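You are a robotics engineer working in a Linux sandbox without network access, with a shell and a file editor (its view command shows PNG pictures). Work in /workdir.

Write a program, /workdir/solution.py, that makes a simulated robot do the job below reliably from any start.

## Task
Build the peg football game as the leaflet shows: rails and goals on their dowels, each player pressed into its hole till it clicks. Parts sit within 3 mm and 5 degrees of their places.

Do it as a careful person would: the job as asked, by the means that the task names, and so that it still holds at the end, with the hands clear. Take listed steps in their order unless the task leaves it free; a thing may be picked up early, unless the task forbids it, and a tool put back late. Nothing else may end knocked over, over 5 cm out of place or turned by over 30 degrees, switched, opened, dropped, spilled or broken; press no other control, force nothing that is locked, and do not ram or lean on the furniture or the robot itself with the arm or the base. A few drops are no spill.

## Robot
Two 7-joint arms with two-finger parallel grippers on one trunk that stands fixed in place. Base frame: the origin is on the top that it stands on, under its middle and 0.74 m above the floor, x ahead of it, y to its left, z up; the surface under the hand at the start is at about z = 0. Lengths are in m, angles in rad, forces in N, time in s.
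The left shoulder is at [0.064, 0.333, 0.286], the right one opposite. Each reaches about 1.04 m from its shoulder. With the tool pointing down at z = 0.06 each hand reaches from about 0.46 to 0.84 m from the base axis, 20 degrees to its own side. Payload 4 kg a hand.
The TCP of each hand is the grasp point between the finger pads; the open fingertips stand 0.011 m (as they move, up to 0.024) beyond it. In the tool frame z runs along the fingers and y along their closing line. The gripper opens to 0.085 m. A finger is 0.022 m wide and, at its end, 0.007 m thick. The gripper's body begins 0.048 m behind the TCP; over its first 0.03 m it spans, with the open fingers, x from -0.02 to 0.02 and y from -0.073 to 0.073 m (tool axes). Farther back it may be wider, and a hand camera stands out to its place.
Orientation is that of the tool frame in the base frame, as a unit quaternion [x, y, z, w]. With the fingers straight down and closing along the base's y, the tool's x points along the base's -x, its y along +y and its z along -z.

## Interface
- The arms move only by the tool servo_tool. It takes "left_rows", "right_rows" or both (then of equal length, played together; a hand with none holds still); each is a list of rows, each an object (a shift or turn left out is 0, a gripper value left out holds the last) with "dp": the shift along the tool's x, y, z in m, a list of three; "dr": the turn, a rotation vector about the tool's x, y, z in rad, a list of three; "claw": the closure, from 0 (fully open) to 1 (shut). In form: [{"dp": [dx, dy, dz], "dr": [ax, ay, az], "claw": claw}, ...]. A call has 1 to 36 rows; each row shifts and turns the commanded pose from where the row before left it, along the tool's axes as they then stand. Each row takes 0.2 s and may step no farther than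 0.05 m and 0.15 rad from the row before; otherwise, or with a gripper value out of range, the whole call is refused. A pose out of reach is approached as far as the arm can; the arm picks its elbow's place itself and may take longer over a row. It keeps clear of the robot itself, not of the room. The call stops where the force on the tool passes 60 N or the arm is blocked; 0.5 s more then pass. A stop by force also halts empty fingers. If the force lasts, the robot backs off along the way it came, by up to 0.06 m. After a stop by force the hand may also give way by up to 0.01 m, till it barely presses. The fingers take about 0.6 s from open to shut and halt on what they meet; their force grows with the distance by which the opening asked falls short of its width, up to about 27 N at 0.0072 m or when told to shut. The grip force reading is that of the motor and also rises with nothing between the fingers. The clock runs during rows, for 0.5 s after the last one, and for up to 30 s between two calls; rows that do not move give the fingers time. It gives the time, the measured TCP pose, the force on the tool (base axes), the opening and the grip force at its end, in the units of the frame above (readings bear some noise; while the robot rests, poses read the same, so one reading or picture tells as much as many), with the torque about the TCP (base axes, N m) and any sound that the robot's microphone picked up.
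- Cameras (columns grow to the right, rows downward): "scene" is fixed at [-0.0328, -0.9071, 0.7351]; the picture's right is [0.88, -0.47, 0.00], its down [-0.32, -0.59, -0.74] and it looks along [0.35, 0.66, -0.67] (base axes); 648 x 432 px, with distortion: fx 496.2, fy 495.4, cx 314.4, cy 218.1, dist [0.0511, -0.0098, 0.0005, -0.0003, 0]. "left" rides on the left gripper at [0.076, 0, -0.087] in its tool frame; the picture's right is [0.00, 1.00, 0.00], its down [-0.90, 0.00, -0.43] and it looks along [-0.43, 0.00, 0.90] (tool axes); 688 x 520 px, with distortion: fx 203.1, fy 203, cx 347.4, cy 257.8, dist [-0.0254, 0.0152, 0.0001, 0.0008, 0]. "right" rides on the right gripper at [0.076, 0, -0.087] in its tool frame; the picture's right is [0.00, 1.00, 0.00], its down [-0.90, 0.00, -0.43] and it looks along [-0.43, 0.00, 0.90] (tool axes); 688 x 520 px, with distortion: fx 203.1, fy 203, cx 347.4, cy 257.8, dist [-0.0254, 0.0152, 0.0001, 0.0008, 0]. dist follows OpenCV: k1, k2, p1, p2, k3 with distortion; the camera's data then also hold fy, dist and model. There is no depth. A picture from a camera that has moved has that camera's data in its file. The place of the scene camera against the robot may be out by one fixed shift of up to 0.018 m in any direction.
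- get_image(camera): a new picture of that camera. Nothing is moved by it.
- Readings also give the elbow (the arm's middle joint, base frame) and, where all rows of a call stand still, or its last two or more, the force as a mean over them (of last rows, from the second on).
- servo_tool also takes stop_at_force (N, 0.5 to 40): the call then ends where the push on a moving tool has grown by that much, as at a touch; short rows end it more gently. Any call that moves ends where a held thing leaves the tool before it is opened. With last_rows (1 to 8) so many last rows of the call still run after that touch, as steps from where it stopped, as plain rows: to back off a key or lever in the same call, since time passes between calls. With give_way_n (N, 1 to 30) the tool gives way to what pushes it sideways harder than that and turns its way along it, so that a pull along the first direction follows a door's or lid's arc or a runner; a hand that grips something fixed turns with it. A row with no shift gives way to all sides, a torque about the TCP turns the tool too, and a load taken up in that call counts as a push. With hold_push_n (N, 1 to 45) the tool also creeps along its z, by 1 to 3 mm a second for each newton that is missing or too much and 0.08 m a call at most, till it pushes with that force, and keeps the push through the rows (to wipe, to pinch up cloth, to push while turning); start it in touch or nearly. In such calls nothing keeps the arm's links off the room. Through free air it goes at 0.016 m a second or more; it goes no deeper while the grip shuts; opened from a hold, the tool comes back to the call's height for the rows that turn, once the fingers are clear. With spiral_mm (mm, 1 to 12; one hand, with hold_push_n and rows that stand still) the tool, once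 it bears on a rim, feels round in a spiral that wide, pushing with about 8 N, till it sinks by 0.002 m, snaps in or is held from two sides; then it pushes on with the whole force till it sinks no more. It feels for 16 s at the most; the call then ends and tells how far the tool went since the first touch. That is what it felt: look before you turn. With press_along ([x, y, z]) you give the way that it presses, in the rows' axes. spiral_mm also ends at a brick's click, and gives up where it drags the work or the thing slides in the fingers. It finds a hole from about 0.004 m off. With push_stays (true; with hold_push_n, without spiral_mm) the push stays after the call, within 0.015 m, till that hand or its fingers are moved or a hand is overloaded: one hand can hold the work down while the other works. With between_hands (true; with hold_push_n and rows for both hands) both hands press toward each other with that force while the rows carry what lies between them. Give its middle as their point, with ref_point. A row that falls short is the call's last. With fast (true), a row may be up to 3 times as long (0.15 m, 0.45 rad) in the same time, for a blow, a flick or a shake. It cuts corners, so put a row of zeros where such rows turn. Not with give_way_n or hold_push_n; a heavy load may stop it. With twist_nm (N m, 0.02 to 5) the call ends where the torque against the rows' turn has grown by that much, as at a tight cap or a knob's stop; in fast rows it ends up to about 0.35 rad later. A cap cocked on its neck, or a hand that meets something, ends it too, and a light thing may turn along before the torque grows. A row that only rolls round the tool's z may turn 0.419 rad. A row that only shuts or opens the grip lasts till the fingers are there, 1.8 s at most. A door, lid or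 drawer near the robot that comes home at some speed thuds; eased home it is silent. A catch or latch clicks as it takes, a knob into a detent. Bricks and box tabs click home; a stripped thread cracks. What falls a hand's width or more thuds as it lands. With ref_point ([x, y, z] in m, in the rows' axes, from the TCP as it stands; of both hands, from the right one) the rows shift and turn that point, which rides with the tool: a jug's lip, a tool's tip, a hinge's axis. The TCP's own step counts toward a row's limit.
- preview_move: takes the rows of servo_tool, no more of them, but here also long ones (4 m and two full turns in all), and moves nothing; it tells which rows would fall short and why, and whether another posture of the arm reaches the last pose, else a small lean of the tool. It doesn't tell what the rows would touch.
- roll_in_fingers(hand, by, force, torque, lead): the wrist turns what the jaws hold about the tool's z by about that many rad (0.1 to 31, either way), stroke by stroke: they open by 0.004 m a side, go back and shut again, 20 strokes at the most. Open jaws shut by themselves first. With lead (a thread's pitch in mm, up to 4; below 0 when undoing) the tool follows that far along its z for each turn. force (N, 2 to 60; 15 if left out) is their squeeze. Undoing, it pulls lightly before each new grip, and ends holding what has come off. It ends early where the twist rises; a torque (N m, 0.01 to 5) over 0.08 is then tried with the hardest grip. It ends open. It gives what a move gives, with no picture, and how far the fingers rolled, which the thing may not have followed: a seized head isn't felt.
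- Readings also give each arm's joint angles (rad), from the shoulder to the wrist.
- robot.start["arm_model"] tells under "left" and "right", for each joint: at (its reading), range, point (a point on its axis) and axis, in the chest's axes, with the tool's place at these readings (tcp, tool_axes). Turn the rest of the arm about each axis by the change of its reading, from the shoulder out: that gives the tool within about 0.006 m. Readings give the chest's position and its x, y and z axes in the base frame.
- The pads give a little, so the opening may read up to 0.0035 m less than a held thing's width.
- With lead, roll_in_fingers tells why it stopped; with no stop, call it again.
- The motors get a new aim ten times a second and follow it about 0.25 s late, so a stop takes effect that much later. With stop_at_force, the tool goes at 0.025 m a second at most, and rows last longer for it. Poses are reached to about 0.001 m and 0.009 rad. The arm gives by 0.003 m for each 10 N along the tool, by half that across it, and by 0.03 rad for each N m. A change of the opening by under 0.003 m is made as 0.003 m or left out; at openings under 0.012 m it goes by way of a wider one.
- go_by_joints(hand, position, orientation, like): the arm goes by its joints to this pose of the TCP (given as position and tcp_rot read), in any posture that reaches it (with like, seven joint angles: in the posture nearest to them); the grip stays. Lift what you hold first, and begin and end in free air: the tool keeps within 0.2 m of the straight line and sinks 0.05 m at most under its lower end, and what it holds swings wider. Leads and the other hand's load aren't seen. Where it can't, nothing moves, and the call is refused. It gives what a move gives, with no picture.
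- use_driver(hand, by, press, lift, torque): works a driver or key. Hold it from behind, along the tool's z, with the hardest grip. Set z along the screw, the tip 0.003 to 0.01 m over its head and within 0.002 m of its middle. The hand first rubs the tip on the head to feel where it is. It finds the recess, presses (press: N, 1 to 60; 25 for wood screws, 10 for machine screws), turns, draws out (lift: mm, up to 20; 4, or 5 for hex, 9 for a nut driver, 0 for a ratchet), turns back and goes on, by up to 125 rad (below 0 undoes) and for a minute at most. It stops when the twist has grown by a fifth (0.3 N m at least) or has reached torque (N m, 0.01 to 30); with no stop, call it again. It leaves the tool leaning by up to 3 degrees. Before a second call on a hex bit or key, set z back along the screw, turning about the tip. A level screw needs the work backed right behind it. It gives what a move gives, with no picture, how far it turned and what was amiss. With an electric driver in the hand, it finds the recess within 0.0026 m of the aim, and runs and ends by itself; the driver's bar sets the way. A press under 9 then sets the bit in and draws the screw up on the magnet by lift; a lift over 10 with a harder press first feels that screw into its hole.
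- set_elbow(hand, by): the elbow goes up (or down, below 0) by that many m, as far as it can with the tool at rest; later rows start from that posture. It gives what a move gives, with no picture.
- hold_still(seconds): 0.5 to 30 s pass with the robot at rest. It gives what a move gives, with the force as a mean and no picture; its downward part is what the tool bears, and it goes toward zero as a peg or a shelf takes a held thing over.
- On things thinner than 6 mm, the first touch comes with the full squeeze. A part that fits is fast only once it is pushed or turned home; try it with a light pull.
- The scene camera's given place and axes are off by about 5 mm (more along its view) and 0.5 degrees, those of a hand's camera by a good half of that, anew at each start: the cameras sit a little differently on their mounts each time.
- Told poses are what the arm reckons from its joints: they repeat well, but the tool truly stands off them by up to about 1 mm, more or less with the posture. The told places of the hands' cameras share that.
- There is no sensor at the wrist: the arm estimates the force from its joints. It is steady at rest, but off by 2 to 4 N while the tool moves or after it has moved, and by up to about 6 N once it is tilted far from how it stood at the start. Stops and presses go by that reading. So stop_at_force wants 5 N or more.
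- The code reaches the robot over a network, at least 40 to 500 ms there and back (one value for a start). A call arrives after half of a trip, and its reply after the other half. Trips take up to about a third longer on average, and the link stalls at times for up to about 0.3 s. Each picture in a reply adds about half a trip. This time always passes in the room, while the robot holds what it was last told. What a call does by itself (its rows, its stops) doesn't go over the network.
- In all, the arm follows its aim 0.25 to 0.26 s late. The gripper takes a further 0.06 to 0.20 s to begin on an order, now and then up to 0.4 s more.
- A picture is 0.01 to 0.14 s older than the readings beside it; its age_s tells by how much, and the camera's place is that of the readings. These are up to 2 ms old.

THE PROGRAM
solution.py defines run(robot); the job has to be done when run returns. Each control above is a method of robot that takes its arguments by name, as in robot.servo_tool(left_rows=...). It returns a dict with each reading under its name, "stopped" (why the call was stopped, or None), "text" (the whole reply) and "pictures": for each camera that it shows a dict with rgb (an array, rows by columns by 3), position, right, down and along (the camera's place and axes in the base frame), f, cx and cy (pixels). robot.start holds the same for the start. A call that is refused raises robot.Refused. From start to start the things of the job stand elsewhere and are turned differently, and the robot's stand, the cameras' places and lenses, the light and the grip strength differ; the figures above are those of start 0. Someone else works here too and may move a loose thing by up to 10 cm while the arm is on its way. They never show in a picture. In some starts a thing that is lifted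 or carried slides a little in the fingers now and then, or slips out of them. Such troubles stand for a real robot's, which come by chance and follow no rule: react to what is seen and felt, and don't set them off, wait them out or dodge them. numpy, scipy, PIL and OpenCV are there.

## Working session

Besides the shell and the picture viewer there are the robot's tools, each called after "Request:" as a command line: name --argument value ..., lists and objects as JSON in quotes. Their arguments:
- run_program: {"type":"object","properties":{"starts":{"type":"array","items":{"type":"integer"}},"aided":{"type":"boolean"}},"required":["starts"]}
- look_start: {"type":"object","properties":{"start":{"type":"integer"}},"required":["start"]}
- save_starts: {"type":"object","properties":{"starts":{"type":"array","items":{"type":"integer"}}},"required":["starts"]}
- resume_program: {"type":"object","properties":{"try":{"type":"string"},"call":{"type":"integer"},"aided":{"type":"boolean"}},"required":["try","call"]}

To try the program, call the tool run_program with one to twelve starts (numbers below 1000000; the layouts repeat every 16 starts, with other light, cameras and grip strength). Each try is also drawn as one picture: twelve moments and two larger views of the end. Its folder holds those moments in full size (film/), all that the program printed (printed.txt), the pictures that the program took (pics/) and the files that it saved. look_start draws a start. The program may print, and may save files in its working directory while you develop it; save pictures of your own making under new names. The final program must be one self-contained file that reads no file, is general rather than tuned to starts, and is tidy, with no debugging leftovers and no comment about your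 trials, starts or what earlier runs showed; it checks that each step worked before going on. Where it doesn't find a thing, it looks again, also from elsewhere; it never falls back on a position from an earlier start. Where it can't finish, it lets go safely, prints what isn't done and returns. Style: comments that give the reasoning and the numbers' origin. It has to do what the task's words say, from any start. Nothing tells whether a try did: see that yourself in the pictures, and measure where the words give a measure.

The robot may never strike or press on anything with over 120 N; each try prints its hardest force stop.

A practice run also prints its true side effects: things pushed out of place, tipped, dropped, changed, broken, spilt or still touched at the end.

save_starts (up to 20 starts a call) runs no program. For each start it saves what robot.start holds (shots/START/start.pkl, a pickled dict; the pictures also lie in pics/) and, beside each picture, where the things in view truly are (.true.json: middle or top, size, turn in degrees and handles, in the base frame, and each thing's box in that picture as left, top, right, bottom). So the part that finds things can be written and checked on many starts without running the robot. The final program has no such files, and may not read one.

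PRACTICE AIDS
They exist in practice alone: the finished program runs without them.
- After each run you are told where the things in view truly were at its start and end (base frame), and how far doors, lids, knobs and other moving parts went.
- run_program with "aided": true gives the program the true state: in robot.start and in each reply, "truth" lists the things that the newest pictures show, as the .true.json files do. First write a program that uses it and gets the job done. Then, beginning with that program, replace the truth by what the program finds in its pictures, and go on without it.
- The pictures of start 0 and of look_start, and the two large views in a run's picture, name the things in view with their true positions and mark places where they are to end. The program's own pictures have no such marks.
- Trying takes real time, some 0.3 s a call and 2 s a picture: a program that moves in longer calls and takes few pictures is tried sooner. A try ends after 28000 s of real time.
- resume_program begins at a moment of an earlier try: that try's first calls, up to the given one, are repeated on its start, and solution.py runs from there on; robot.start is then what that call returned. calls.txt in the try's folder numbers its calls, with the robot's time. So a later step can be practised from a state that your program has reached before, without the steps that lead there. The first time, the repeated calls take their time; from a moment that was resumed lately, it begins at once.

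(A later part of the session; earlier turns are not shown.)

```bash
cd /workdir && wc -l src/* && cat src/a_head.py src/b_view.py src/c_shapes.py
```

```text
  140 src/a_head.py
  214 src/b_view.py
  135 src/c_shapes.py
  152 src/d_find.py
  210 src/e_arm.py
   88 src/f_plan.py
  121 src/g_scene.py
  493 src/h_job.py
   41 src/z_dev.py
 1594 total
"""Builds the peg football game: red players, blue players, goals, end rails, side rails.

Every part goes through the same cycle: find it with a hand camera, pick the hand and grip that
reach both the part and its place, measure part and board in one picture just over the place,
feel it in, press it home and look whether it sits. Lengths are in m, angles in rad, forces in N.
"""
import itertools

import cv2
import numpy as np
from scipy.optimize import least_squares
from scipy.spatial.transform import Rotation

MM = 0.001
UP = np.array([0.0, 0.0, 1.0])
DOWN = np.diag([1.0, -1.0, -1.0, 1.0])             # turns a frame so that its z points down

# ------------------------------------------------------------------------------------------------
# The game. Sizes are measured on close pictures of the parts. The board's frame lies in the middle
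# of its top, x toward the blue end.
# ------------------------------------------------------------------------------------------------
BOARD_HALF = np.array([165, 110]) * MM
BOARD_TOP = 22 * MM                                # over the table
TRAY_FLOOR = 4 * MM
RACK_TOP = 15 * MM                                 # the block in which the players stand
PITCH_HALF = np.array([147.6, 92.7]) * MM          # middles of the white lines
BOX_FRONT, BOX_HALF, CIRCLE = 88 * MM, 49.2 * MM, 27.3 * MM
ENGAGE = 10 * MM                                   # length of a player's peg and of a dowel

# The leaflet's steps 2 to 6 in their order, places as in its view from above: part, x and y in mm,
# turn. A goal's own x points to its net, which faces away from the pitch.
STEPS = [
    ("red player", [(-105, 0, 0), (-65, 55, 0), (-45, 0, 0), (-65, -55, 0), (20, -55, 0), (65, 55, 0)]),
    ("blue player", [(105, 0, 0), (65, -55, 0), (45, 0, 0), (20, 55, 0), (-20, 55, 0), (-20, -55, 0)]),
    ("goal", [(-137.5, 0, np.pi), (137.5, 0, 0)]),
    ("end rail", [(-158, 0, np.pi / 2), (158, 0, np.pi / 2)]),
    ("side rail", [(0, -103, 0), (0, 103, 0)]),
]

# ------------------------------------------------------------------------------------------------
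# The hand (from the robot's data sheet; the fingertips' reach from touching the board)
# ------------------------------------------------------------------------------------------------
FULL_GAP = 85.2 * MM
FINGER_HALF = 11 * MM


def tip_reach(gap):
    """How far the fingertips stand beyond the TCP: the linkage draws them back as they open."""
    return np.interp(gap / MM, [0, 15, 32, 50, 65, 76, 85], [22.8, 22.8, 22.0, 20.1, 17.1, 14.0, 10.0]) * MM


def hand_boxes(gap):
    """The hand as boxes (low and high corner, tool axes): the body, the camera, and each finger's
    pad, backing and linkage. The fingers' sizes are read off their outline in the hand's picture."""
    g, tip = gap / 2, tip_reach(gap)
    boxes = [((-0.022, -0.075, -0.08), (0.022, 0.075, -0.046))]
    for inner, outer, half, back, front in ((-0.0004, 0.009, 0.0118, -0.02, tip + 0.0007),
                                            (0.003, 0.017, 0.012, -0.02, tip - 0.01),
                                            (-0.002, 0.045, 0.02, -0.05, tip - 0.036)):
        boxes += [((-half, g + inner, back), (half, g + outer, front)),
                  ((-half, -g - outer, back), (half, -g - inner, front))]
    return np.array(boxes)


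class Trouble(Exception):
    """A step did not work out; the caller looks again and starts it anew."""


# ------------------------------------------------------------------------------------------------
# Poses are 4 x 4 matrices
# ------------------------------------------------------------------------------------------------
def pose(p=(0, 0, 0), turn=(0, 0, 0)):
    T = np.eye(4)
    T[:3, :3] = Rotation.from_rotvec(turn).as_matrix()
    T[:3, 3] = p
    return T


def flat(x, y, z, yaw=0.0):
    return pose((x, y, z), (0, 0, yaw))


def hand_at(p, heading, lean=0.0):
    """The tool at p, pointing down, its camera toward `heading`; `lean` lowers the camera's side."""
    return flat(*p, heading) @ pose(turn=(0, lean, 0)) @ DOWN


def about(point, move):
    """A move whose turn is about a point."""
    return pose(point) @ move @ pose(-np.asarray(point))


def inv(T):
    return np.linalg.inv(T)


def apply(T, points):
    return np.asarray(points) @ T[:3, :3].T + T[:3, 3]


def shifted(T, by):
    return pose(by) @ T


def turn_of(T):
    return Rotation.from_matrix(T[:3, :3]).as_rotvec()


def yaw_of(T):
    return np.arctan2(T[1, 0] - T[0, 1], T[0, 0] + T[1, 1])


def tilt_of(T):
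    return np.arccos(np.clip(T[2, 2], -1, 1))


def wrap(angle):
    return (angle + np.pi) % (2 * np.pi) - np.pi


def norm(v):
    return np.linalg.norm(v, axis=-1)


def dot(a, b):
    return (a * b).sum(-1)


def unit(v):
    return v / np.maximum(norm(v), 1e-12)[..., None]


def ramp(v, lo, hi):
    return np.clip((v - lo) / (hi - lo), 0, 1)


def steps(low, high, step):
    return np.arange(low, high + step / 2, step)


# ------------------------------------------------------------------------------------------------
# Pictures
# ------------------------------------------------------------------------------------------------
def behind_boxes(eye, points, boxes):
    """Which points are hidden from the eye by one of the boxes (each a low and a high corner)."""
    step = eye - points
    step = np.where(np.abs(step) < 1e-9, 1e-9, step)
    hidden = np.zeros(points.shape[:-1], bool)
    for lo, hi in boxes:
        a, b = (np.asarray(lo) - points) / step, (np.asarray(hi) - points) / step
        hidden |= np.maximum(np.minimum(a, b).max(-1), 0) < np.minimum(np.maximum(a, b).min(-1), 1)
    return hidden


class View:
    """A picture with its camera. `mount` corrects the told camera pose; `tool` and `gap` tell where
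    the fingers hide the scene."""

    def __init__(self, picture, mount=np.eye(4), tool=None, gap=FULL_GAP):
        self.rgb = np.asarray(picture["rgb"], np.float32)
        u, _, vt = np.linalg.svd(np.array([picture["right"], picture["down"], picture["along"]]).T)
        self.told = pose(picture["position"])
        self.told[:3, :3] = u @ vt
        self.T = self.told @ mount
        self.focal = np.array([picture["f"], picture.get("fy", picture["f"])])
        self.centre = np.array([picture["cx"], picture["cy"]])
        self.dist = np.array(picture.get("dist", np.zeros(5)), float)
        self.tool, self.gap = tool, gap
        self.maps = {}

    @property
    def eye(self):
        return self.T[:3, 3]

    def project(self, points, camera=None):
        T = self.T if camera is None else camera
        q = (points - T[:3, 3]) @ T[:3, :3]
        depth = np.maximum(q[..., 2], 1e-3)
        x, y = np.clip(q[..., 0] / depth, -3, 3), np.clip(q[..., 1] / depth, -3, 3)
        r = x * x + y * y
        k1, k2, p1, p2, k3 = self.dist
        g = 1 + r * (k1 + r * (k2 + r * k3))
        bent = np.stack([x * g + 2 * p1 * x * y + p2 * (r + 2 * x * x),
                         y * g + p1 * (r + 2 * y * y) + 2 * p2 * x * y], -1)
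        return bent * self.focal + self.centre

    def on_level(self, uv, z):
        """Where the ray of a pixel meets the level z."""
        bent = ((np.asarray(uv, float) - self.centre) / self.focal).reshape(1, 1, 2)
        ray = self.T[:3, :3] @ np.append(cv2.undistortPoints(bent, np.eye(3), self.dist).ravel(), 1)
        return self.eye + ray * (z - self.eye[2]) / min(ray[2], -1e-3)

    def sees(self, points):
        uv = self.project(points)
        seen = np.all((uv > 4) & (uv < np.array(self.rgb.shape[1::-1]) - 5), -1)
        seen &= (points - self.eye) @ self.T[:3, 2] > 0.02
        if self.tool is None:
            return seen
        to_tool = inv(self.tool)
        return seen & ~behind_boxes(apply(to_tool, self.eye), apply(to_tool, points), hand_boxes(self.gap))

    def contour(self, shape, T):
        """The points of a shape's contour that are in sight, and its directions there, in its own frame."""
        points, along = shape.contour(apply(inv(T), self.eye), T[2, :3])
        seen = self.sees(apply(T, points))
        return points[seen], along[seen]

    def sample(self, image, uv, how=cv2.INTER_LINEAR):
        grid = uv.reshape(-1, uv.shape[-2], 2).astype(np.float32)
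        values = cv2.remap(image, grid[..., 0], grid[..., 1], how, borderMode=cv2.BORDER_REPLICATE)
        return values.reshape(uv.shape[:-1] + image.shape[2:])

    def across(self, points, along):
        """Pixels of points on a contour, and the contour's normals in the picture."""
        uv = self.project(points)
        t = unit(self.project(points + 1e-4 * along) - uv)
        return uv, np.stack([-t[..., 1], t[..., 0]], -1)

    def colour(self, name):
        """How well each pixel fits a colour, 0 to 1. Log ratios of the channels hardly change with
        light and shade. The limits lie between the materials' (log R/G, log B/G): red (1.0, -0.2),
        blue (-0.3, 0.5), green (-0.6, -0.6), white (0, 0), wood (0.2, -0.25), orange (0.5, -0.7),
        teal (-0.4, 0). The rails' brown is wood that is redder than the table, except in a glare."""
        if name not in self.maps:
            soft = cv2.GaussianBlur(self.rgb, (0, 0), 0.7)
            log = np.log(soft + 8)
            r, b = log[..., 0] - log[..., 1], log[..., 2] - log[..., 1]
            if name == "red":
                fits = ramp(r + b, 0.15, 0.45) * ramp(r, 0.35, 0.55)
            elif name == "blue":
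                fits = ramp(b, 0.12, 0.3) * ramp(b - r, 0.15, 0.35)
            elif name == "green":
                fits = ramp(-r, 0.15, 0.35) * ramp(-b, 0.2, 0.4)
            elif name == "white":
                fits = ramp(np.hypot(r, b + 0.03), 0.3, 0.17) * ramp(soft[..., 1], 60, 100)
            else:
                fits = ramp(r, 0.0, 0.12) * ramp(r - b, 1.1, 0.85) * ramp(r + b, 0.5, 0.3)
            if name == "brown":
                table = np.median(np.append(r[(fits > 0.5) & (soft[..., 1] > 70)], 0.15))
                fits *= 0.3 + 0.7 * ramp(r - table, 0.03, 0.1)
            self.maps[name] = fits.astype(np.float32)
        return self.maps[name]

    def plan(self, middle, half, cell, z):
        """A square grid on the level z: its points, their pixels, and which of them are in sight."""
        s = np.arange(-half, half + cell / 2, cell)
        x, y = np.meshgrid(middle[0] + s, middle[1] + s)
        points = np.stack([x, y, np.full_like(x, z)], -1)
        return points, self.project(points), self.sees(points)


def peak_offsets(strength, s):
    """Place and height of each row's highest point, refined by a parabola; and whether it is a top."""
    i = strength[:, 1:-1].argmax(1) + 1
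    a, b, c = (strength[np.arange(len(i)), i + k] for k in (-1, 0, 1))
    offset = s[i] + (s[1] - s[0]) * 0.5 * (a - c) / np.minimum(a - 2 * b + c, -1e-6)
    return offset, b, (b >= a) & (b >= c)


def find_edges(view, points, along, reach):
    """The strongest colour step within `reach` pixels across each contour point."""
    uv, n = view.across(points, along)
    s = np.arange(-reach - 0.75, reach + 0.8, 0.25)
    line = uv[:, None] + s[:, None] * n[:, None]
    side = np.stack([-n[:, 1], n[:, 0]], -1)[:, None]
    profile = sum(view.sample(view.rgb, line + k * side, cv2.INTER_CUBIC) for k in (-0.8, 0, 0.8)) / 3
    profile = cv2.GaussianBlur(profile, (7, 1), 1.5)
    offset, height, top = peak_offsets(norm(profile[:, 4:] - profile[:, :-4]), s[2:-2])
    return top & (height > 5), uv + offset[:, None] * n, n


def find_lines(view, points, along, reach):
    """The middle of the white line within `reach` m across each point. White is the only colour of
    the pitch that is bright in its darkest channel; the lines are 2 mm wide."""
    if "darkest" not in view.maps:
        view.maps["darkest"] = view.rgb.min(2)
    side, flank, cell = np.cross(UP, along), 15, 0.2 * MM
    count = int(reach / cell) + flank
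    s = np.arange(-count, count + 1) * cell
    uv = view.project(points[:, None] + s[:, None] * side[:, None])
    profile = cv2.GaussianBlur(view.sample(view.maps["darkest"], uv, cv2.INTER_CUBIC), (13, 1), 3)
    ridge = profile[:, flank:-flank] - np.maximum(profile[:, :-2 * flank], profile[:, 2 * flank:])
    rows, i = np.arange(len(points)), ridge.argmax(1)
    height = ridge[rows, i]
    near = i[:, None] + flank + np.arange(-10, 11)
    crest = profile[rows[:, None], near]
    crest = np.maximum(crest - crest.max(1, keepdims=True) + 0.6 * height[:, None], 1e-9)
    offset = (s[near] * crest).sum(1) / crest.sum(1)
    uv, n = view.across(points + offset[:, None] * side, along)
    return (height > 14) & (i > 0) & (i < ridge.shape[1] - 1), uv, n


class Fit:
    """A fitted pose, how many contour points are in sight, and the share of them that bear it out."""

    def __init__(self, T, count, share):
        self.T, self.count, self.share = T, count, share


def fit(views, shape, start, spread, reaches=None):
    """Fits a shape's contour to the pictures. `spread` is how far each of the three shifts and three
    turns is trusted to lie from `start`, in level axes that follow the shape's x; 0 holds it fixed."""
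    spread = np.maximum(np.asarray(spread, float), 1e-7)
    axes = flat(*start[:3, 3], np.arctan2(start[1, 0], start[0, 0]))
    within = inv(axes) @ start

    def at(x):
        return axes @ pose(x[:3], x[3:]) @ within

    x, agreed = np.zeros(6), np.zeros(0, bool)
    for reach in reaches or shape.reaches:
        T, found = at(x), []
        for view in views:
            points, along = view.contour(shape, T)
            if len(points):
                found.append((view, points) + shape.measure(view, apply(T, points), along @ T[:3, :3].T, reach))
        if not found:
            return Fit(start, 0, 0.0)

        def misses(x):
            T = at(x)
            return np.concatenate([dot(view.project(apply(T, points)) - uv, n) for view, points, _, uv, n in found])

        good = np.concatenate([f[2] for f in found])
        for scale in (2.0, 1.0, 0.5, 0.5):
            # Cauchy weights shut out shadows and foreign edges. Neighbouring points err alike, so
            # each counts as if it were 1.5 px uncertain.
            r = misses(x)
            J = np.array([(misses(x + d) - r) / 1e-6 for d in np.eye(6) * 1e-6]).T
            w = good / (1 + (r / scale) ** 2) / 1.5 ** 2
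            x -= np.linalg.solve(J.T @ (J * w[:, None]) + np.diag(spread ** -2), J.T @ (w * r) + x / spread ** 2)
        agreed = good & (np.abs(misses(x)) < 0.9)
    return Fit(at(x), len(agreed), agreed.mean())


def edge_scores(view, shape, poses, reach=1.0):
    """For poses near each other, how much of the shape's contour lies within `reach` pixels of a
    colour step, 0 to 1."""
    points, along = view.contour(shape, poses[len(poses) // 2])
    if len(points) < 12:
        return np.zeros(len(poses))
    turns = poses[:, :3, :3].transpose(0, 2, 1)
    uv, n = view.across(points @ turns + poses[:, None, :3, 3], along @ turns)
    a, b = view.sample(view.rgb, uv + reach * n), view.sample(view.rgb, uv - reach * n)
    return np.sqrt(ramp(norm(a - b) / (norm(a + b) / 2 + 40), 0.02, 0.4)).mean(1)


def seek(views, shape, poses, spread, tries=4):
    """The best of the fits that start from the most promising of many poses. A fit alone may lock
    on to the wrong one of two parallel edges."""
    poses = np.array(poses)
    scores = sum(edge_scores(view, shape, poses) for view in views)
    fits = [fit(views, shape, poses[i], spread, (2.0, 1.5)) for i in np.argsort(-scores)[:tries]]
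    return max(fits, key=lambda f: f.share)


# ------------------------------------------------------------------------------------------------
# Shapes: contour points and their directions, given the eye and "up" in the shape's own frame
# ------------------------------------------------------------------------------------------------
def segment(a, b, spacing):
    """Points along a straight edge; they keep off its ends, where other edges meet it."""
    a, b = np.array(a, float), np.array(b, float)
    n = max(2, int(norm(b - a) / spacing))
    return a + (b - a) * ((np.arange(n) + 1.0) / (n + 1))[:, None], np.tile(unit(b - a), (n, 1))


def arc(middle, radius, angles, e1=(1, 0, 0), e2=(0, 1, 0)):
    c, s = np.cos(angles)[:, None], np.sin(angles)[:, None]
    return np.asarray(middle) + radius * (c * e1 + s * e2), c * e2 - s * e1


def joined(pieces):
    return np.vstack([p[0] for p in pieces]), np.vstack([p[1] for p in pieces])


class Pitch:
    """The board's white lines."""
    reaches = (7 * MM, 3 * MM, 2 * MM)
    measure = staticmethod(find_lines)

    def __init__(self):
        (X, Y), pieces = PITCH_HALF, []
        for s in (-1, 1):
            for (x0, y0), (x1, y1) in (((-X, s * Y), (0, s * Y)), ((X, s * Y), (0, s * Y)),
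                                       ((s * X, -Y), (s * X, Y)), ((0, s * CIRCLE), (0, s * Y)),
                                       ((s * BOX_FRONT, -BOX_HALF), (s * BOX_FRONT, BOX_HALF)),
                                       ((s * BOX_FRONT, BOX_HALF), (s * X, BOX_HALF)),
                                       ((s * BOX_FRONT, -BOX_HALF), (s * X, -BOX_HALF))):
                pieces.append(segment((x0, y0, 0), (x1, y1, 0), 5 * MM))
        pieces.append(segment((0, -CIRCLE, 0), (0, CIRCLE, 0), 5 * MM))
        pieces.append(arc((0, 0, 0), CIRCLE, np.radians(np.r_[-75:76:10, 105:256:10])))
        self.points, self.along = joined(pieces)

    def contour(self, eye, up):
        return self.points, self.along


class Player:
    """A turned figure. Its frame lies in the face that sits on the board; the peg is below.

    Every part has `joints` (the points that meet the board first), `tops` (where to press it),
    `turns` (that leave it the same) and `balls` (x, y, z, radius; they stand for it as an obstacle).
    Two sightings that are less than `apart` from each other are of one part.
    """
    sort, apart = "player", 20 * MM
    reaches = (3.5, 2.5, 1.5)
    measure = staticmethod(find_edges)
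    radius, shorts, shoulder, head, head_radius = np.array([7.5, 8, 20.7, 27.3, 5.6]) * MM
    height = head + head_radius

    def __init__(self, colour):
        self.name, self.colour = colour + " player", colour
        self.joints = np.array([[0, 0, -ENGAGE]])
        self.tops = np.array([[0, 0, self.height]])
        self.turns = np.radians(np.arange(0, 360, 15))
        self.balls = np.array([[0, 0, z, 7.5] for z in (7, 16, 25.4)]) * MM

    def contour(self, eye, up):
        if np.hypot(eye[0], eye[1]) < 0.2 * eye[2]:
            return arc((0, 0, self.shoulder), self.radius, np.radians(np.arange(0, 360, 10)))
        facing = np.arctan2(eye[1], eye[0])
        front = facing + np.radians(np.arange(-60, 61, 12))
        pieces = [arc((0, 0, z), self.radius, front) for z in (0, self.shorts, self.shoulder)]
        for x, y, _ in arc((0, 0, 0), self.radius, facing + np.array([-1.5, 1.5]))[0]:
            pieces.append(segment((x, y, 0), (x, y, self.shoulder), 2.2 * MM))
        sight = unit(eye - self.head * UP)
        side = unit(np.cross(sight, UP + 1e-6))
        pieces.append(arc(self.head * UP, self.head_radius, np.radians(np.arange(0, 181, 12)),
                          side, np.cross(side, sight)))
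        return joined(pieces)


class Blocks:
    """A part made of boxes, with two upright holes for dowels. Its frame lies in its underside."""
    reaches = (4, 2.5, 1.5)
    measure = staticmethod(find_edges)
    hole_radius = 3.35 * MM

    def __init__(self, boxes, holes, spacing):
        self.boxes = np.array(boxes, float) * MM
        self.holes = np.array(holes, float) * MM
        self.joints = self.holes * (1, 1, 0)
        self.size = self.boxes[0, 1] - self.boxes[0, 0]
        self.height = self.size[2]
        self.balls = np.array([(x, y, hi[2] - 4 * MM, 4 * MM) for lo, hi in self.boxes
                               for x in np.linspace(lo[0] + 4 * MM, hi[0] - 4 * MM, int((hi - lo)[0] / 0.012) + 1)
                               for y in np.linspace(lo[1] + 4 * MM, hi[1] - 4 * MM, int((hi - lo)[1] / 0.012) + 1)])
        pieces, faces = [], []
        for middles, side in ((self.holes, UP), (self.joints, -UP)):
            pieces += [arc(middle, self.hole_radius, np.radians(np.arange(0, 360, 30))) for middle in middles]
            faces += [side, side]
        for box in self.boxes:
            for face in itertools.product((-1, 0, 1), repeat=3):
                if face.count(0) == 1:
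                    ends = np.where(face, np.where(np.array(face) > 0, box[1], box[0]), box)
                    pieces.append(segment(*ends, min(spacing, norm(ends[1] - ends[0]) / 5)))
                    faces.append(face)
        self.points, self.along = joined(pieces)
        self.faces = np.repeat(faces, [len(points) for points, _ in pieces], 0)

    def contour(self, eye, up):
        # The edges of a face that lies on the ground drown in the contact shadow.
        seen = (self.faces * up).min(1) > -0.9
        seen &= ~behind_boxes(eye, self.points, self.boxes + np.array([[0.3], [-0.3]]) * MM)
        return self.points[seen], self.along[seen]


class Goal(Blocks):
    name, sort, colour, turns, apart = "goal", "goal", "white", [0], 20 * MM

    def __init__(self):
        super().__init__([((-11, -32, 0), (11, 32, 40)), ((-8, 31, 0), (8, 46, 8)), ((-8, -46, 0), (8, -31, 8))],
                         [(0, -39, 8), (0, 39, 8)], 3 * MM)
        self.tops = self.height * UP[None]


class Rail(Blocks):
    sort, colour, turns, apart = "rail", "wood", [0, np.pi], 13 * MM

    def __init__(self, name, end, hole):
        super().__init__([((-end, -7, 0), (end, 7, 20))], [(-hole, 0, 20), (hole, 0, 20)], 6 * MM)
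        self.name, self.tops = name, self.holes


PITCH = Pitch()
SHAPES = {shape.name: shape for shape in (Player("red"), Player("blue"), Goal(),
                                          Rail("end rail", 110, 75), Rail("side rail", 150.5, 110))}
```

```bash
cd /workdir && cat src/d_find.py && cat ff.py
```

```text
# ------------------------------------------------------------------------------------------------
# Finding things anywhere in a picture
# ------------------------------------------------------------------------------------------------
def fit_board(view, guess):
    """The board's pose near a guess, or None. Lines of both directions have to agree, as a board
    that slid along its lines would still fit those."""
    found = fit([view], PITCH, guess, (0.01, 0.01, 0.003, 0, 0, 0.05))
    points, along = apply(found.T, PITCH.points), PITCH.along @ found.T[:3, :3].T
    good, uv, n = find_lines(view, points, along, 2 * MM)
    seen = view.sees(points)
    good &= seen & (np.abs(((view.project(points) - uv) * n).sum(1)) < 0.9)
    for axis in (0, 1):
        these = np.abs(PITCH.along[:, axis]) > 0.7
        if (good & these).sum() < max(10, 0.3 * (seen & these).sum()):
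            return None
    return found.T


def find_board(view, level):
    """Slides a pattern of the green pitch and its red and blue boxes over a plan of the picture."""
    cell = 4 * MM
    count, _, stats, middles = cv2.connectedComponentsWithStats((view.colour("green") > 0.5).astype(np.uint8))
    for i in 1 + np.argsort(-stats[1:, cv2.CC_STAT_AREA])[:3]:
        points, uv, seen = view.plan(view.on_level(middles[i], level), 0.4, cell, level)
        plan = np.dstack([view.sample(view.colour(c), uv) * seen for c in ("green", "red", "blue")])
        x, y = np.meshgrid(np.arange(-54, 55) * cell, np.arange(-54, 55) * cell)
        best = []
        for yaw in np.radians(np.arange(0, 360, 3)):
            u, v = x * np.cos(yaw) + y * np.sin(yaw), y * np.cos(yaw) - x * np.sin(yaw)
            box = (np.abs(u) > BOX_FRONT) & (np.abs(u) < PITCH_HALF[0]) & (np.abs(v) < BOX_HALF)
            green = (np.abs(u) < BOARD_HALF[0]) & (np.abs(v) < BOARD_HALF[1]) & ~box
            pattern = np.dstack([2.0 * green - 1, 2.0 * (box & (u < 0)), 2.0 * (box & (u > 0))])
            _, score, _, (c, r) = cv2.minMaxLoc(cv2.matchTemplate(plan, pattern.astype(np.float32), cv2.TM_CCORR))
            best.append((score, yaw, r + 54, c + 54))
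        for _, yaw, r, c in sorted(best, reverse=True)[:3]:
            board = fit_board(view, flat(*points[r, c], yaw))
            if board is not None:
                return fit_board(view, board)
    return None


def find_strips(view, z, size, colour, ends=True):
    """Poses of level rectangles of this size and colour at height z, the long side along x. Their
    sides, and their ends if asked, have to show as steps in a plan of the picture."""
    cell = 2 * MM
    points, uv, seen = view.plan(view.eye, 0.8 * view.eye[2] + size[0] / 2, cell, z)
    picture = np.log(view.sample(view.rgb, uv) + 25)
    layers = np.dstack([picture, view.sample(view.colour(colour), uv) * seen]).astype(np.float32)
    n = len(layers)
    length, width = (int(round(s / cell)) for s in size)
    hits = []
    for yaw in np.arange(0, np.pi, min(0.1, 2.5 * cell / size[0])):
        M = cv2.getRotationMatrix2D(((n - 1) / 2, (n - 1) / 2), np.degrees(yaw), 1)
        turned = cv2.warpAffine(layers, M, (n, n))
        score = cv2.blur(turned[..., 3], (length, max(1, width - 2))) ** 2
        for axis, span, apart in ((0, (length, 1), width), (1, (1, width - 2), length))[:1 + ends]:
            step = np.roll(turned[..., :3], 1, axis) - np.roll(turned[..., :3], -1, axis)
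            step = cv2.blur(ramp(np.sqrt(cv2.transform(step * step, np.ones((1, 3)))), 0.05, 0.45), span)
            score *= np.sqrt(np.maximum(np.roll(step, apart // 2, axis) * np.roll(step, apart // 2 - apart, axis), 0))
        rows, cols = np.nonzero((score == cv2.dilate(score, np.ones((7, 15)))) & (score > 0.08))
        back = cv2.invertAffineTransform(M)
        hits += [(score[r, c], points[0, 0, :2] + cell * (back @ (c, r, 1)), yaw) for r, c in zip(rows, cols)]
    kept = []
    for _, p, yaw in sorted(hits, key=lambda hit: -hit[0]):
        if len(kept) < 8 and all(norm(p - T[:2, 3]) > 5 * MM for T in kept):
            kept.append(flat(*p, z, yaw))
    return kept


def has_holes(view, shape, T):
    """Whether the holes in sight are darker than the face around them."""
    ratios = []
    for hole in shape.holes:
        points = apply(T, np.vstack([hole, arc(hole, 5.3 * MM, np.arange(8) * np.pi / 4)[0]]))
        if view.sees(points)[0]:
            brightness = view.sample(view.rgb, view.project(points)).sum(-1)
            ratios.append(brightness[0] / (np.median(brightness[1:]) + 1))
    return bool(ratios) and max(ratios) < 0.75


def facing(view, T):
    """A goal's pose with its x toward the net, or None if neither broad side is in sight. The back
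    is one white face, with steps under 0.1 in log colour; on the open side the posts stand out
    against the inside by 0.35 and more."""
    eye = apply(inv(T), view.eye)
    side = np.sign(eye[0])
    points = apply(T, np.array([[(11 * side, y, z) for z in range(8, 33, 3)] for y in (-30.3, -24, 30.3, 24)]) * MM)
    if abs(eye[0]) - 11 * MM < 0.2 * norm(eye) or not view.sees(points).all():
        return None
    colours = np.log(view.sample(view.rgb, view.project(points)) + 8)
    plain = np.median(norm(colours[::2] - colours[1::2]), axis=1).min() < 0.2
    note("facing", np.median(norm(colours[::2] - colours[1::2]), axis=1), side, round(norm(eye), 2)) if 0.1 < np.median(norm(colours[::2] - colours[1::2]), axis=1).min() < 0.35 else None  #DEV
    return T if plain == (side > 0) else T @ flat(0, 0, 0, np.pi)


def seek_near(view, shape, T):
    """A standing part within 8 mm of a pose."""
    round_ = shape.sort == "player"
    turns = [0] if round_ else steps(-2, 2, 1) * 2 * MM / norm(shape.joints[0])
    poses = [T @ flat(x, y, 0, turn) for turn in turns for x in steps(-8, 8, 1) * MM for y in steps(-8, 8, 1) * MM]
    return seek([view], shape, poses, (2 * MM, 2 * MM, 0, 0, 0, 0 if round_ else 0.02))


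def find_players(view, shape):
    """Players of a team that stand in the rack. A shirt covers 90 to 900 mm2, by the view's slant."""
    count, _, stats, middles = cv2.connectedComponentsWithStats((view.colour(shape.colour) > 0.5).astype(np.uint8))
    for i in range(1, count):
        p = view.on_level(middles[i], RACK_TOP + shape.shoulder)
        area = stats[i, cv2.CC_STAT_AREA] * ((p - view.eye) @ view.T[:3, 2] / view.focal[0]) ** 2
        if 90 * MM ** 2 < area < 900 * MM ** 2 and norm(p - view.eye) < 0.5:
            yield seek_near(view, shape, flat(p[0], p[1], RACK_TOP))


def find_blocks(view, shape):
    """Goals or rails that stand upright on a tray or the table."""
    goal = shape.sort == "goal"
    size = shape.size[1::-1] if goal else shape.size[:2]
    for top in find_strips(view, TRAY_FLOOR + shape.height, size, shape.colour):
        best = fit([view], shape, top @ flat(0, 0, -shape.height, np.pi / 2 * goal), (0.004, 0.004, 0.002, 0, 0, 0.05))
        if goal or has_holes(view, shape, best.T):
            yield best


def sightings(view, shape):
    """What looks like an upright part of a kind, within 40 degrees of straight below the camera."""
    if shape not in view.maps:
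        fits = (find_players if shape.sort == "player" else find_blocks)(view, shape)
        view.maps[shape] = [best.T for best in fits if best.share > 0.6 and best.count > 35
                            and norm((best.T[:3, 3] - view.eye)[:2]) < 0.8 * view.eye[2]]
    return view.maps[shape]


def borne_out(views, shape, T):
    """Whether two pictures show a part at a pose. A print on the leaflet fits in one at most, and
    an end rail is told from a side rail by both of its holes."""
    good = [view for view in views for best in [fit([view], shape, T, np.zeros(6), (1.5,))]
            if best.share > 0.55 and best.count > 30]
    if shape.sort == "rail" and good:
        both_in_sight = np.any([view.sees(apply(T, shape.holes)) for view in good], 0).all()
        good = [view for view in good if both_in_sight and has_holes(view, shape, T)]
    return len(good) >= 2


def find_standing(views, shape):
    """Poses of the upright parts of a kind."""
    spread = (0.003, 0.003, 0.002, 0, 0, 0 if shape.sort == "player" else 0.03)
    fits = [fit(views, shape, T, spread) for view in views for T in sightings(view, shape)]
    kept = []
    for best in sorted(fits, key=lambda f: -f.share):
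        if all(norm(best.T[:2, 3] - T[:2, 3]) > shape.apart for T in kept) and borne_out(views, shape, best.T):
            kept.append(best.T)
    return kept
def marks(shape):
    """size, colour, the point of the part behind the strip's middle, rolls, pitch"""
    if shape.sort=='player':
        return [((15,8),'white',(0,0,4),(-90,90,-60,60),0),((14,14),shape.colour,(0,0,20),(0,),0)]
    if shape.sort=='goal':
        return [((60,w),'white',(0,0,20),range(0,360,20),8) for w in (24,42)]
    L=shape.size[0]/MM
    return [((L-20,w),'brown',(0,0,10),range(0,180,20),60) for w in (14,20)]

LEVELS=steps(5,65,5)*MM
def guesses(views,view,shape,strip,size,point,rolls,slope):
    ends=view.project(apply(strip,[(-size[0]/2,0,0),(size[0]/2,0,0)]))
    a,b=(np.array([view.on_level(uv,z) for z in LEVELS]) for uv in ends)
    i,j=np.nonzero(np.abs(LEVELS[:,None]-LEVELS)<=slope+1e-6)
    x=unit(b[j]-a[i]); y=unit(np.cross(UP,x))
    F=np.tile(np.eye(4),(len(i),1,1)); F[:,:3,0],F[:,:3,1],F[:,:3,2],F[:,:3,3]=x,y,np.cross(x,y),(a[i]+b[j])/2
    side={'player':2,'goal':5,'rail':2.5}[shape.sort]*MM
    F=np.concatenate([F@pose((0,s*side,0)) for s in (-2,-1,0,1,2)])
    best=[]
    for roll in rolls:
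        P=F@pose(turn=(np.radians(roll),0,0))@flat(0,0,0,np.pi/2*(shape.sort=='goal'))@pose(-np.array(point)*MM)
        s=likeness(views,shape,P,2.0 if shape.sort!='player' else 1.5)
        k=s.argmax(); best.append((s[k],P[k]))
    return sorted(best,key=lambda b:-b[0])

def patches(shape,upright):
    if shape.sort=='player': return [(shape.colour,[(0,0,z) for z in ((15,18,21) if upright else (12,15,18))])]+[('white',[(0,0,3),(0,0,5)])]*(not upright)
    if shape.sort=='goal': return [('white',[(x,y,z) for x in(-7,7) for y in (-29,29) for z in (6,34)])]
    return [('brown',[(x,0,10) for x in np.linspace(-.47,.47,12)*shape.size[0]/MM])]

def tint(view,shape,P):
    mid=P[len(P)//2]; s=np.ones(len(P))
    for colour,pts in patches(shape,tilt_of(mid)<0.6):
        pts=np.array(pts)*MM; pts=pts[view.sees(apply(mid,pts))]
        if not len(pts): return 0*s
        s*=view.sample(view.colour(colour),view.project(pts@P[:,:3,:3].transpose(0,2,1)+P[:,None,:3,3])).mean(1)
    return s

def likeness(views,shape,P,reach):
    return np.mean([edge_scores(v,shape,P,reach)*np.sqrt(tint(v,shape,P)) for v in views],0)

def find_fallen(views,shape,known):
    G=[]
    for view in views:
        for size,colour,point,rolls,slope in marks(shape):
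            size=np.array(size)*MM
            for strip in find_strips(view,0.03,size,colour,shape.sort=='player'):
                G+=guesses(views,view,shape,strip,size,point,rolls,slope*MM)[:2]
    G=[g for g in sorted(G,key=lambda g:-g[0]) if space_between(balls_of(shape,g[1]),known)>-0.004 or shape.sort=='rail' and np.median(norm(balls_of(shape,g[1])[:,None,:3]-known[:,:3]).min(1))>0.010]
    out=[]
    turn=0.03 if shape.sort=='rail' else 0.1
    for s,T in G[:10]:
        if shape.sort=='rail':
            T=fit(views,shape,T,(0.001,0.003,0.003,0.15,turn,turn)).T
            P=np.array([T@pose((x,0,0)) for x in steps(-70,70,1)*MM]); T=P[likeness(views,shape,P,1.0).argmax()]
        f=fit(views,shape,T,(0.003,0.003,0.003,0.15,turn,turn))
        out.append((likeness(views,shape,f.T[None],1.0)[0],f,s))
    return sorted(out,key=lambda o:-o[0]*o[1].share)
```

```bash
cd /workdir && cat src/e_arm.py src/f_plan.py
```

```text
# ------------------------------------------------------------------------------------------------
# One arm
# ------------------------------------------------------------------------------------------------
UPPER_ARM, FOREARM, WRIST_TO_TCP = 0.4208, 0.3143, 0.3095      # from the arm model's joint axes
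CARRY_LEVEL = 0.125        # TCP height at which a held goal or peg passes 15 mm over a seated goal


def angle_about(a, b, axis):
    return np.arctan2(dot(np.cross(a, b), axis), dot(a, b))


def heading_and_tilt(tool):
    """Splits a tool's orientation into its camera's heading and its tilt from straight down."""
    heading = yaw_of(tool @ DOWN)
    return heading, turn_of(tool @ DOWN @ flat(0, 0, 0, -heading))


def rows_between(start, poses):
    rows = []
    for T in poses:
        step, start = inv(start) @ T, T
        rows.append({"dp": step[:3, 3].tolist(), "dr": turn_of(step).tolist()})
    return rows


class Arm:
    def __init__(self, robot, name):
        self.robot, self.name = robot, name
        model = robot.start["arm_model"][name]
        self.shoulder = np.append(model["point"][0][:2], model["point"][1][2]) + robot.start["chest position"]
        self.roll_sense = np.sign(np.dot(model["axis"][6], model["tool_axes"][2]))
        self.mount, self.calibrated = np.eye(4), False
        self.clicked = False
        self.read(robot.start)
        self.aim = self.tool        # rows are steps from the commanded pose, so it is tracked here

    def read(self, reply):
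        self.tool = pose(reply[self.name + "_position"], Rotation.from_quat(reply[self.name + "_tcp_rot"]).as_rotvec())
        self.gap = reply[self.name + "_finger_gap"]
        self.force = np.array(reply[self.name + "_contact_force"])
        self.roll = self.roll_sense * reply[self.name + "_joint angles"][6]
        self.clicked |= any(sound in str(reply.get("heard")) for sound in ("snap", "click"))
        self.reply = reply  #DEV

    def view_of(self, picture):
        return View(picture, self.mount, self.tool, self.gap)

    def look(self):
        return self.view_of(self.robot.get_image(camera=self.name)["pictures"][self.name])

    # ---- what the arm can reach ----

    def posture(self, tools):
        """Shoulder-to-wrist distance and the three wrist angles for tool poses, with the elbow up."""
        y, z = tools[..., :3, 1], tools[..., :3, 2]
        out = tools[..., :3, 3] - WRIST_TO_TCP * z - self.shoulder
        span, ahead = norm(out), unit(out)
        side = unit(np.cross(UP, ahead))
        c = np.clip((UPPER_ARM ** 2 + span ** 2 - FOREARM ** 2) / (2 * UPPER_ARM * span), -1, 1)[..., None]
        forearm = unit(out - UPPER_ARM * (c * ahead + np.sqrt(1 - c * c) * np.cross(ahead, side)))
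        hinge = unit(np.cross(forearm, z))
        return span, angle_about(side, hinge, forearm), angle_about(forearm, z, hinge), angle_about(hinge, -y, z)

    def strain(self, tools):
        """0 for easy poses, 1 near a limit and steeply more beyond it. The elbow's range allows a
        span of 0.244 to 0.735 m; the wrist flips when straight, bends to 2.04 and rolls to 3.05."""
        span, twist, bend, roll = self.posture(tools)
        limits = ((span, 0.28, 0.255), (span, 0.68, 0.72), (bend, 0.3, 0.12), (bend, 1.8, 1.98),
                  (np.abs(twist), 1.1, 1.7), (np.abs(roll), 2.6, 2.92))
        return sum(np.maximum((value - easy) / (hard - easy), 0) ** 4 for value, easy, hard in limits)

    def raised(self, tool, level):
        """The pose lifted to a level, or higher where the wrist would come too near the shoulder."""
        tool = shifted(tool, max(level - tool[2, 3], 0) * UP)
        out = tool[:3, 3] - WRIST_TO_TCP * tool[:3, 2] - self.shoulder
        lack = 0.265 ** 2 - dot(out[:2], out[:2])
        return shifted(tool, max(np.sqrt(lack) - out[2], 0) * UP) if lack > 0 else tool

    def route(self, start, goal, roll, level=CARRY_LEVEL):
        """Poses that lead up to a level, across and down to the goal, and the wrist's roll there.
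        The way bends round the arm's own foot, and the wrist turns the way its joint allows."""
        a, b = self.raised(start, level), self.raised(goal, level)
        (heading_a, tilt_a), (heading_b, tilt_b) = heading_and_tilt(a), heading_and_tilt(b)
        out_a, out_b = a[:3, 3] - self.shoulder, b[:3, 3] - self.shoulder
        ways = []
        for turn in wrap(heading_b - heading_a) + 2 * np.pi * np.array([0, -1, 1]):
            count = int(max(norm(out_b - out_a) / 0.04, np.hypot(turn, norm(tilt_b - tilt_a)) / 0.135)) + 1
            way = []
            for t in np.arange(count + 1) / count:
                out = out_a + t * (out_b - out_a)
                least = min(0.27, (1 - t) * norm(out_a[:2]) + t * norm(out_b[:2]))
                out[:2] *= max(1, least / norm(out[:2]))
                tool = pose(self.shoulder + out, tilt_a + t * (tilt_b - tilt_a)) @ hand_at((0, 0, 0), heading_a + t * turn)
                way.append(self.raised(tool, level))
            rolls = np.unwrap(np.append(roll, self.posture(np.array(way))[3]))
            ways.append((abs(rolls[-1]), way, rolls[-1]))
        _, way, roll = min(ways, key=lambda w: w[0])
        return way + [goal], roll

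    def can_follow(self, goals):
        """Asks the robot whether the routes through these poses are in reach and clear of itself."""
        poses, roll = [self.aim], self.roll
        for goal in goals:
            way, roll = self.route(poses[-1], goal, roll)
            poses += way[:-2:4] + way[-2:]
        if len(poses) > 37:
            poses = [poses[i] for i in np.linspace(0, len(poses) - 1, 37).round().astype(int)]
        reply = self.robot.preview_move(**{self.name + "_rows": rows_between(self.aim, poses[1:])})
        note("preview", reply["text"][:300]) if "fall short" in reply["text"] else None  #DEV
        return "fall short" not in reply["text"]

    # ---- moving ----

    def play(self, poses, step=0.045, gap=None, **options):
        """Moves through the poses in rows of at most `step` and 0.14 rad. Returns why it stopped, if it did."""
        fine = [self.aim]
        for T in poses:
            start, move = fine[-1], inv(fine[-1]) @ T
            count = int(np.ceil(max(norm(move[:3, 3]) / step, norm(turn_of(move)) / 0.14) - 1e-6))
            fine += [start @ pose(t * move[:3, 3], t * turn_of(move)) for t in np.linspace(0, 1, count + 1)[1:]]
        rows = rows_between(self.aim, fine[1:]) or [{}]
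        if gap is not None:
            rows[0]["claw"] = float(np.clip(1 - gap / FULL_GAP, 0, 1))
        for first in range(0, len(rows), 36):
            reply = self.robot.servo_tool(**{self.name + "_rows": rows[first:first + 36]}, **options)
            self.read(reply)
            stopped = reply["stopped"] or "out of reach" in reply["text"] and "the pose is out of reach"
            if stopped:
                note("stopped", stopped[:200], reply.get("heard"), reply["text"][:200] * (not reply["stopped"])) if "stop_at_force" not in options or "force on the tool changed" not in stopped else None  #DEV
                self.aim = self.tool
                return stopped
        self.aim = fine[-1]
        return None

    def go(self, poses, **options):
        """A move through free air, which has to arrive. After a miss the next rows count from where
        the tool stands, so the last pose is asked for once more."""
        for way in (poses, poses[-1:]):
            stopped = self.play(way, **options)
            if stopped:
                raise Trouble(f"the {self.name} hand was stopped: {stopped}")
            if norm(self.tool[:3, 3] - self.aim[:3, 3]) < 12 * MM:
                return
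            self.aim = self.tool
        raise Trouble(f"the {self.name} hand did not arrive")

    def lower(self, goal):
        """A short way down where something may be in the way. 8 N is twice the force reading's error."""
        self.go([goal], step=0.005, stop_at_force=8)

    def travel(self, goal, level=CARRY_LEVEL, **options):
        self.go(self.route(self.aim, goal, self.roll, level)[0], **options)

    def rise(self, height, **options):
        self.go([shifted(self.aim, height * UP)], **options)

    def settle(self, goal, points, within=0.55 * MM):
        """Brings points that ride on the tool to where the goal has them. Each aim is met with a
        fresh error of about 0.5 mm and 0.3 degrees, so only half of a small miss is asked for again."""
        for _ in range(5):
            miss = norm((apply(goal, points) - apply(self.tool, points)) * (1, 1, 0.4)).max()
            if miss < within:
                break
            rest = inv(self.tool) @ goal
            share = 1.0 if miss > 1.5 * MM else 0.5
            self.go([self.aim @ pose(share * rest[:3, 3], share * turn_of(rest))])
        note("settled", (miss / MM).round(2)) if miss > 1.2 * MM else None  #DEV

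    def set_gap(self, gap):
        self.play([], gap=gap)

    def push_down(self, distance, force, step=1.2 * MM):
        """Goes down till the push has grown by `force`; tells whether it did. At 6 mm/s the arm's
        lag of 0.25 s adds about 4 N."""
        return self.play([shifted(self.aim, -distance * UP)], step=step, stop_at_force=force) is not None

    def press_straight(self, goal, force, depth):
        """Presses down in steps of 2 mm (5 N) till it clicks, the push reaches `force` or the tool
        is `depth` above the goal. The loaded arm bends sideways, which would cock a peg by several
        degrees and jam it, so each step also steers back over the goal."""
        for step in range(25):
            if self.clicked or self.force[2] > force or self.tool[2, 3] < goal[2, 3] + depth:
                break
            drift = (goal[:3, 3] - self.tool[:3, 3]) * (1, 1, 0)
            down = 2 * MM * (norm(drift) < 1.5 * MM or step % 3 == 2)
            if self.play([shifted(self.aim, 0.7 * drift - down * UP)]):
                break
            trace.append(((self.tool[:3, 3] - goal[:3, 3]) / MM).round(1).tolist() + [self.force[2]])  #DEV
        note("press", len(trace), trace[-2:], self.clicked); trace.clear()  #DEV

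    def let_go(self, opening):
        """The arm is unloaded first, or it would spring down as the fingers open."""
        self.go([shifted(self.aim, self.tool[:3, 3] - self.aim[:3, 3])])
        self.set_gap(opening)

    def feel_for_hole(self):
        """Lets the robot spiral on the rim until the part sinks."""
        down = (self.tool[:3, :3].T @ -UP).tolist()
        self.read(self.robot.servo_tool(**{self.name + "_rows": [{}] * 3}, hold_push_n=8, spiral_mm=3, press_along=down))
        self.aim = self.tool
        note("spiral", self.reply["stopped"], self.reply.get("heard"))  #DEV

    def park(self):
        """Waits high on its own side, 35 degrees outward, where the other arm never has to go."""
        outward = 0.6 * np.sign(self.shoulder[1])
        spot = self.shoulder + (0.34 * np.cos(outward), 0.34 * np.sin(outward), -0.03)
        if norm(self.tool[:3, 3] - spot) > 0.02:
            self.travel(hand_at(spot, outward), level=0.18)


# ------------------------------------------------------------------------------------------------
# Choosing hand and grip
# ------------------------------------------------------------------------------------------------
CAMERA_AHEAD = 76 * MM
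CAMERA_BOX = np.array([(0.02, -0.046, -0.125), (0.1, 0.046, -0.072)])
LEANS = np.radians([0, 8, 15, 22, 30, -10, -20, -30])      # an upright tool cannot work near its shoulder
IMPOSSIBLE = 30.0                                          # cost above which a pose is not used
PADS_GIVE = 3.5 * MM                                       # the opening may read this much under a width


def corners(boxes):
    picks = np.array([(i, j, k) for i in (0, 1) for j in (0, 1) for k in (0, 1)])
    return np.concatenate([np.where(picks, hi, lo) for lo, hi in boxes])


def over_board(board, points, margin):
    return np.all(np.abs(apply(inv(board), points)[..., :2]) < BOARD_HALF + margin, -1)


class Grip:
    """The tool's pose in a part's frame. The pads' middle line goes through `middle`, and their
    lowest corner stays `floor` above the part's base. `opening` is the gap on the way in and out."""

    def __init__(self, middle, floor, width, opening, heading, lean, cost=0.0):
        middle, floor = np.array(middle) * MM, floor * MM
        self.width, self.opening = width * MM, opening * MM
        along = (middle[2] - floor - FINGER_HALF * abs(np.sin(lean))) / np.cos(lean)
        self.tool = hand_at(middle, heading, lean) @ pose((0, 0, along - tip_reach(self.width)))
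        self.cost = cost + 4 * lean ** 2


def grips_for(shape):
    """Sizes in mm. All grips leave 4 mm for slip before the fingers land on the board or a goal's tabs."""
    if shape.sort == "player":
        return [Grip((0, 0, 13), 4, 15, 30, 0, lean) for lean in LEANS]
    if shape.sort == "goal":
        return [Grip((0, 0, 30), 14, 64, opening, heading, lean, 0.3 * (heading == 0) + (80 - opening) / 8)
                for heading in (0, np.pi) for lean in LEANS for opening in (80, 72)]
    # A rail is best taken in its middle, but a seated goal bars the middle of an end rail. Off its
    # middle a rail droops unless the pads cover its whole height.
    return [Grip((x, 0, 13), floor, 14, opening, 0, lean, abs(x) / 60 + (floor - 4) / 4 + (28 - opening) / 8)
            for x in (0, -30, 30, -55, 55, -62, 62, -70, 70) for lean in LEANS for opening in (28, 20)
            for floor in ((4, 10) if abs(x) <= 30 else (4,))]


class Room:
    """What the hand has to keep clear of: table and board, the parts (as balls), the mast at the
    origin, and the leaflet's stand, which leans back by 30 degrees from just behind the farthest part."""

    def __init__(self, board, balls, farthest):
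        self.board, self.balls, self.farthest = board, balls, farthest

    def crowding(self, tools, gap):
        """0 for poses with 6 mm to spare all round, 2 at 2 mm, and steeply more when nearer."""
        boxes = np.concatenate([hand_boxes(gap), CAMERA_BOX[None]])
        outline = np.einsum("nij,pj->npi", tools[:, :3, :3], corners(boxes)) + tools[:, None, :3, 3]
        beyond = (outline[..., 0] - np.tan(np.pi / 6) * outline[..., 2]).max(1) - self.farthest
        cost = 3 * ramp(beyond, -0.03, 0.0) ** 2 + 300 * np.maximum(beyond, 0)
        cost += 3 * np.maximum(1 - (norm(outline[..., :2]).min(1) - 0.04) / 0.03, 0) ** 2
        height = (outline[..., 2] - self.board[2, 3] * over_board(self.board, outline, 2 * MM)).min(1)
        cost += 2 * np.maximum(1 - height / (2 * MM), 0) ** 4
        near = self.balls[norm(self.balls[:, None, :3] - tools[:, :3, 3]).min(1) < 0.13]
        if len(near):
            local = np.einsum("nji,nbj->nbi", tools[:, :3, :3], near[:, :3] - tools[:, None, :3, 3])[:, :, None]
            outside = np.maximum(boxes[:, 0] - local, local - boxes[:, 1])
            spare = (norm(np.maximum(outside, 0)) + np.minimum(outside.max(-1), 0)).min(2) - near[:, 3]
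            cost += 2 * np.maximum((6 * MM - spare.min(1)) / (4 * MM), 0) ** 4
        return cost


def pose_costs(arm, room, tools, gap):
    """Cost of working at each pose, coming straight down to it from the carrying level."""
    tools = np.array(tools)
    above = np.array([arm.raised(T, CARRY_LEVEL) for T in tools])
    cost = np.maximum(arm.strain(tools), arm.strain(above)) + 0.04 * arm.posture(tools)[3] ** 2
    in_reach = cost < IMPOSSIBLE
    if in_reach.any():
        cost[in_reach] += np.maximum(*(room.crowding(pose(z * UP) @ tools[in_reach], gap) for z in (0, 0.015)))
    return cost


def best_turn(arm, room, shape, T, grip):
    """Among the turns that leave a part the same, the one that is easiest for a grip: cost and pose."""
    turned = [T @ flat(0, 0, 0, turn) for turn in shape.turns]
    costs = pose_costs(arm, room, [part @ grip.tool for part in turned], grip.opening)
    return costs.min(), turned[int(costs.argmin())]
```

```bash
cd /workdir && cat src/g_scene.py
```

```text
# ------------------------------------------------------------------------------------------------
# What is known of the things on the table
# ------------------------------------------------------------------------------------------------
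def calibrate(views, boards):
    """The camera's place on its mount, from the pitch's lines in pictures of several poses; also the
    board's pose and the lines' miss in pixels. The mount's spread is that of the data sheet."""
    marks = []
    for view, board in zip(views, boards):
        points = apply(board, PITCH.points)
        good, uv, n = find_lines(view, points, PITCH.along @ board[:3, :3].T, 2 * MM)
        good &= view.sees(points) & (np.abs(dot(view.project(points) - uv, n)) < 0.9)
        marks.append((view, PITCH.points[good], uv[good], n[good]))

    def board_at(x):
        return flat(boards[0][0, 3] + x[6], boards[0][1, 3] + x[7], BOARD_TOP + x[8], yaw_of(boards[0]) + x[9])

    def misses(x):
        mount = pose(x[:3], x[3:6])
        return np.concatenate([dot(view.project(apply(board_at(x), points), view.told @ mount) - uv, n)
                               for view, points, uv, n in marks] + [x[:3] / 0.003, x[3:6] / 0.005, [x[8] / 0.0002]])

    best = least_squares(misses, np.zeros(10), loss="soft_l1", f_scale=0.3, x_scale=1e-3)
    note("mount", best.x[:3] / MM, np.degrees(best.x[3:6]), best.x[8] / MM, np.percentile(np.abs(best.fun), [50, 90]))  #DEV
    return pose(best.x[:3], best.x[3:6]), board_at(best.x), np.percentile(np.abs(best.fun), 90)


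def balls_of(shape, T):
    return np.column_stack([apply(T, shape.balls[:, :3]), shape.balls[:, 3]])


def space_between(a, b):
    """The least distance between two sets of balls."""
    return (norm(a[:, None, :3] - b[:, :3]) - a[:, None, 3] - b[:, 3]).min(initial=1.0)


class Part:
    """A loose part and its pose when last seen."""

    def __init__(self, shape, T):
        self.shape, self.T = shape, T
        self.tries = 0
        self.faced = shape.sort != "goal"       # whether it is known which way round it stands
        self.grip = self.held = None            # in the hand: the grip, and its pose in the tool's frame

    def update(self, T, view):
        """Takes over a new measure, turned like the last one unless the picture shows a goal's net.
        Beyond 0.2 m a goal's posts are too few pixels wide to be sure."""
        turns = [0, np.pi] if self.shape.sort == "goal" else self.shape.turns
        self.T = max((T @ flat(0, 0, 0, turn) for turn in turns), key=lambda turned: turned[:3, 0] @ self.T[:3, 0])
        if self.shape.sort == "goal":
            turned, near = facing(view, self.T), norm(view.eye - T[:3, 3]) < 0.2
            if turned is not None and (near or not self.faced):
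                self.T, self.faced = turned, near


class Place:
    """A place on the board, as a pose in the board's frame."""

    def __init__(self, shape, x, y, turn):
        self.shape, self.seat = shape, flat(x * MM, y * MM, 0, turn)
        self.name = f"the {shape.name} at ({x:g}, {y:g}) mm on the board"
        self.filled = False                     # a part has been put there
        self.clicked = False
        self.done = False                       # it is known to sit home


class Scene:
    def __init__(self):
        self.board = None
        self.steps = [[Place(SHAPES[name], *spot) for spot in spots] for name, spots in STEPS]
        self.places = sum(self.steps, [])
        self.loose = []                         # the one seen longest ago first
        self.homes = []                         # shapes and poses of the parts as they were laid out

    def parts(self, shape):
        return [part for part in self.loose if part.shape is shape]

    def wanted(self, shape):
        return sum(place.shape is shape and not place.filled for place in self.places)

    def missing(self, shape):
        return self.wanted(shape) - len(self.parts(shape))

    def add(self, shape, T, views):
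        """Notes a part that was seen. With one too many, the oldest sighting is of a part that has moved."""
        known = [part for part in self.parts(shape) if norm(part.T[:3, 3] - T[:3, 3]) < shape.apart]
        part = known[0] if known else Part(shape, T)
        for view in views:
            part.update(T, view)
        self.loose = [other for other in self.loose if other is not part] + [part]
        if self.missing(shape) < 0:
            self.loose.remove(self.parts(shape)[0])
        if not known and sum(home is shape for home, _ in self.homes) < self.wanted(shape):
            self.homes.append((shape, part.T))
        note("found", shape.name, T[:3, 3] / MM, round(np.degrees(yaw_of(part.T))), round(np.degrees(tilt_of(part.T)))) if not known else None  #DEV

    def take_stock(self, views, shapes):
        """Notes the loose parts that stand upright beside the board."""
        for shape in filter(self.wanted, shapes):
            for T in find_standing(views, shape):
                if not over_board(self.board, T[:3, 3], 0.01):
                    self.add(shape, T, views)

    def balls(self, but=None):
        """All parts but one, and the bare dowels of all places but one, as obstacles."""
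        balls = [balls_of(part.shape, part.T) for part in self.loose if part is not but]
        for place in self.places:
            seat = self.board @ place.seat
            if place.filled and place is not but:
                balls.append(balls_of(place.shape, seat))
            elif place.shape.sort != "player" and place is not but:
                balls.append(np.column_stack([apply(seat, place.shape.joints + 7 * MM * UP), [3 * MM] * 2]))
        return np.concatenate(balls)

    def room(self, but=None):
        # The stand is behind the board and the trays; what was dropped later tells nothing of it.
        edge = apply(self.board, corners([(np.append(-BOARD_HALF, 0), np.append(BOARD_HALF, 0))]))[:, 0].max()
        farthest = max([edge + 0.01] + [balls_of(*home)[:, 0].max() for home in self.homes])
        return Room(self.board, self.balls(but), farthest)
```

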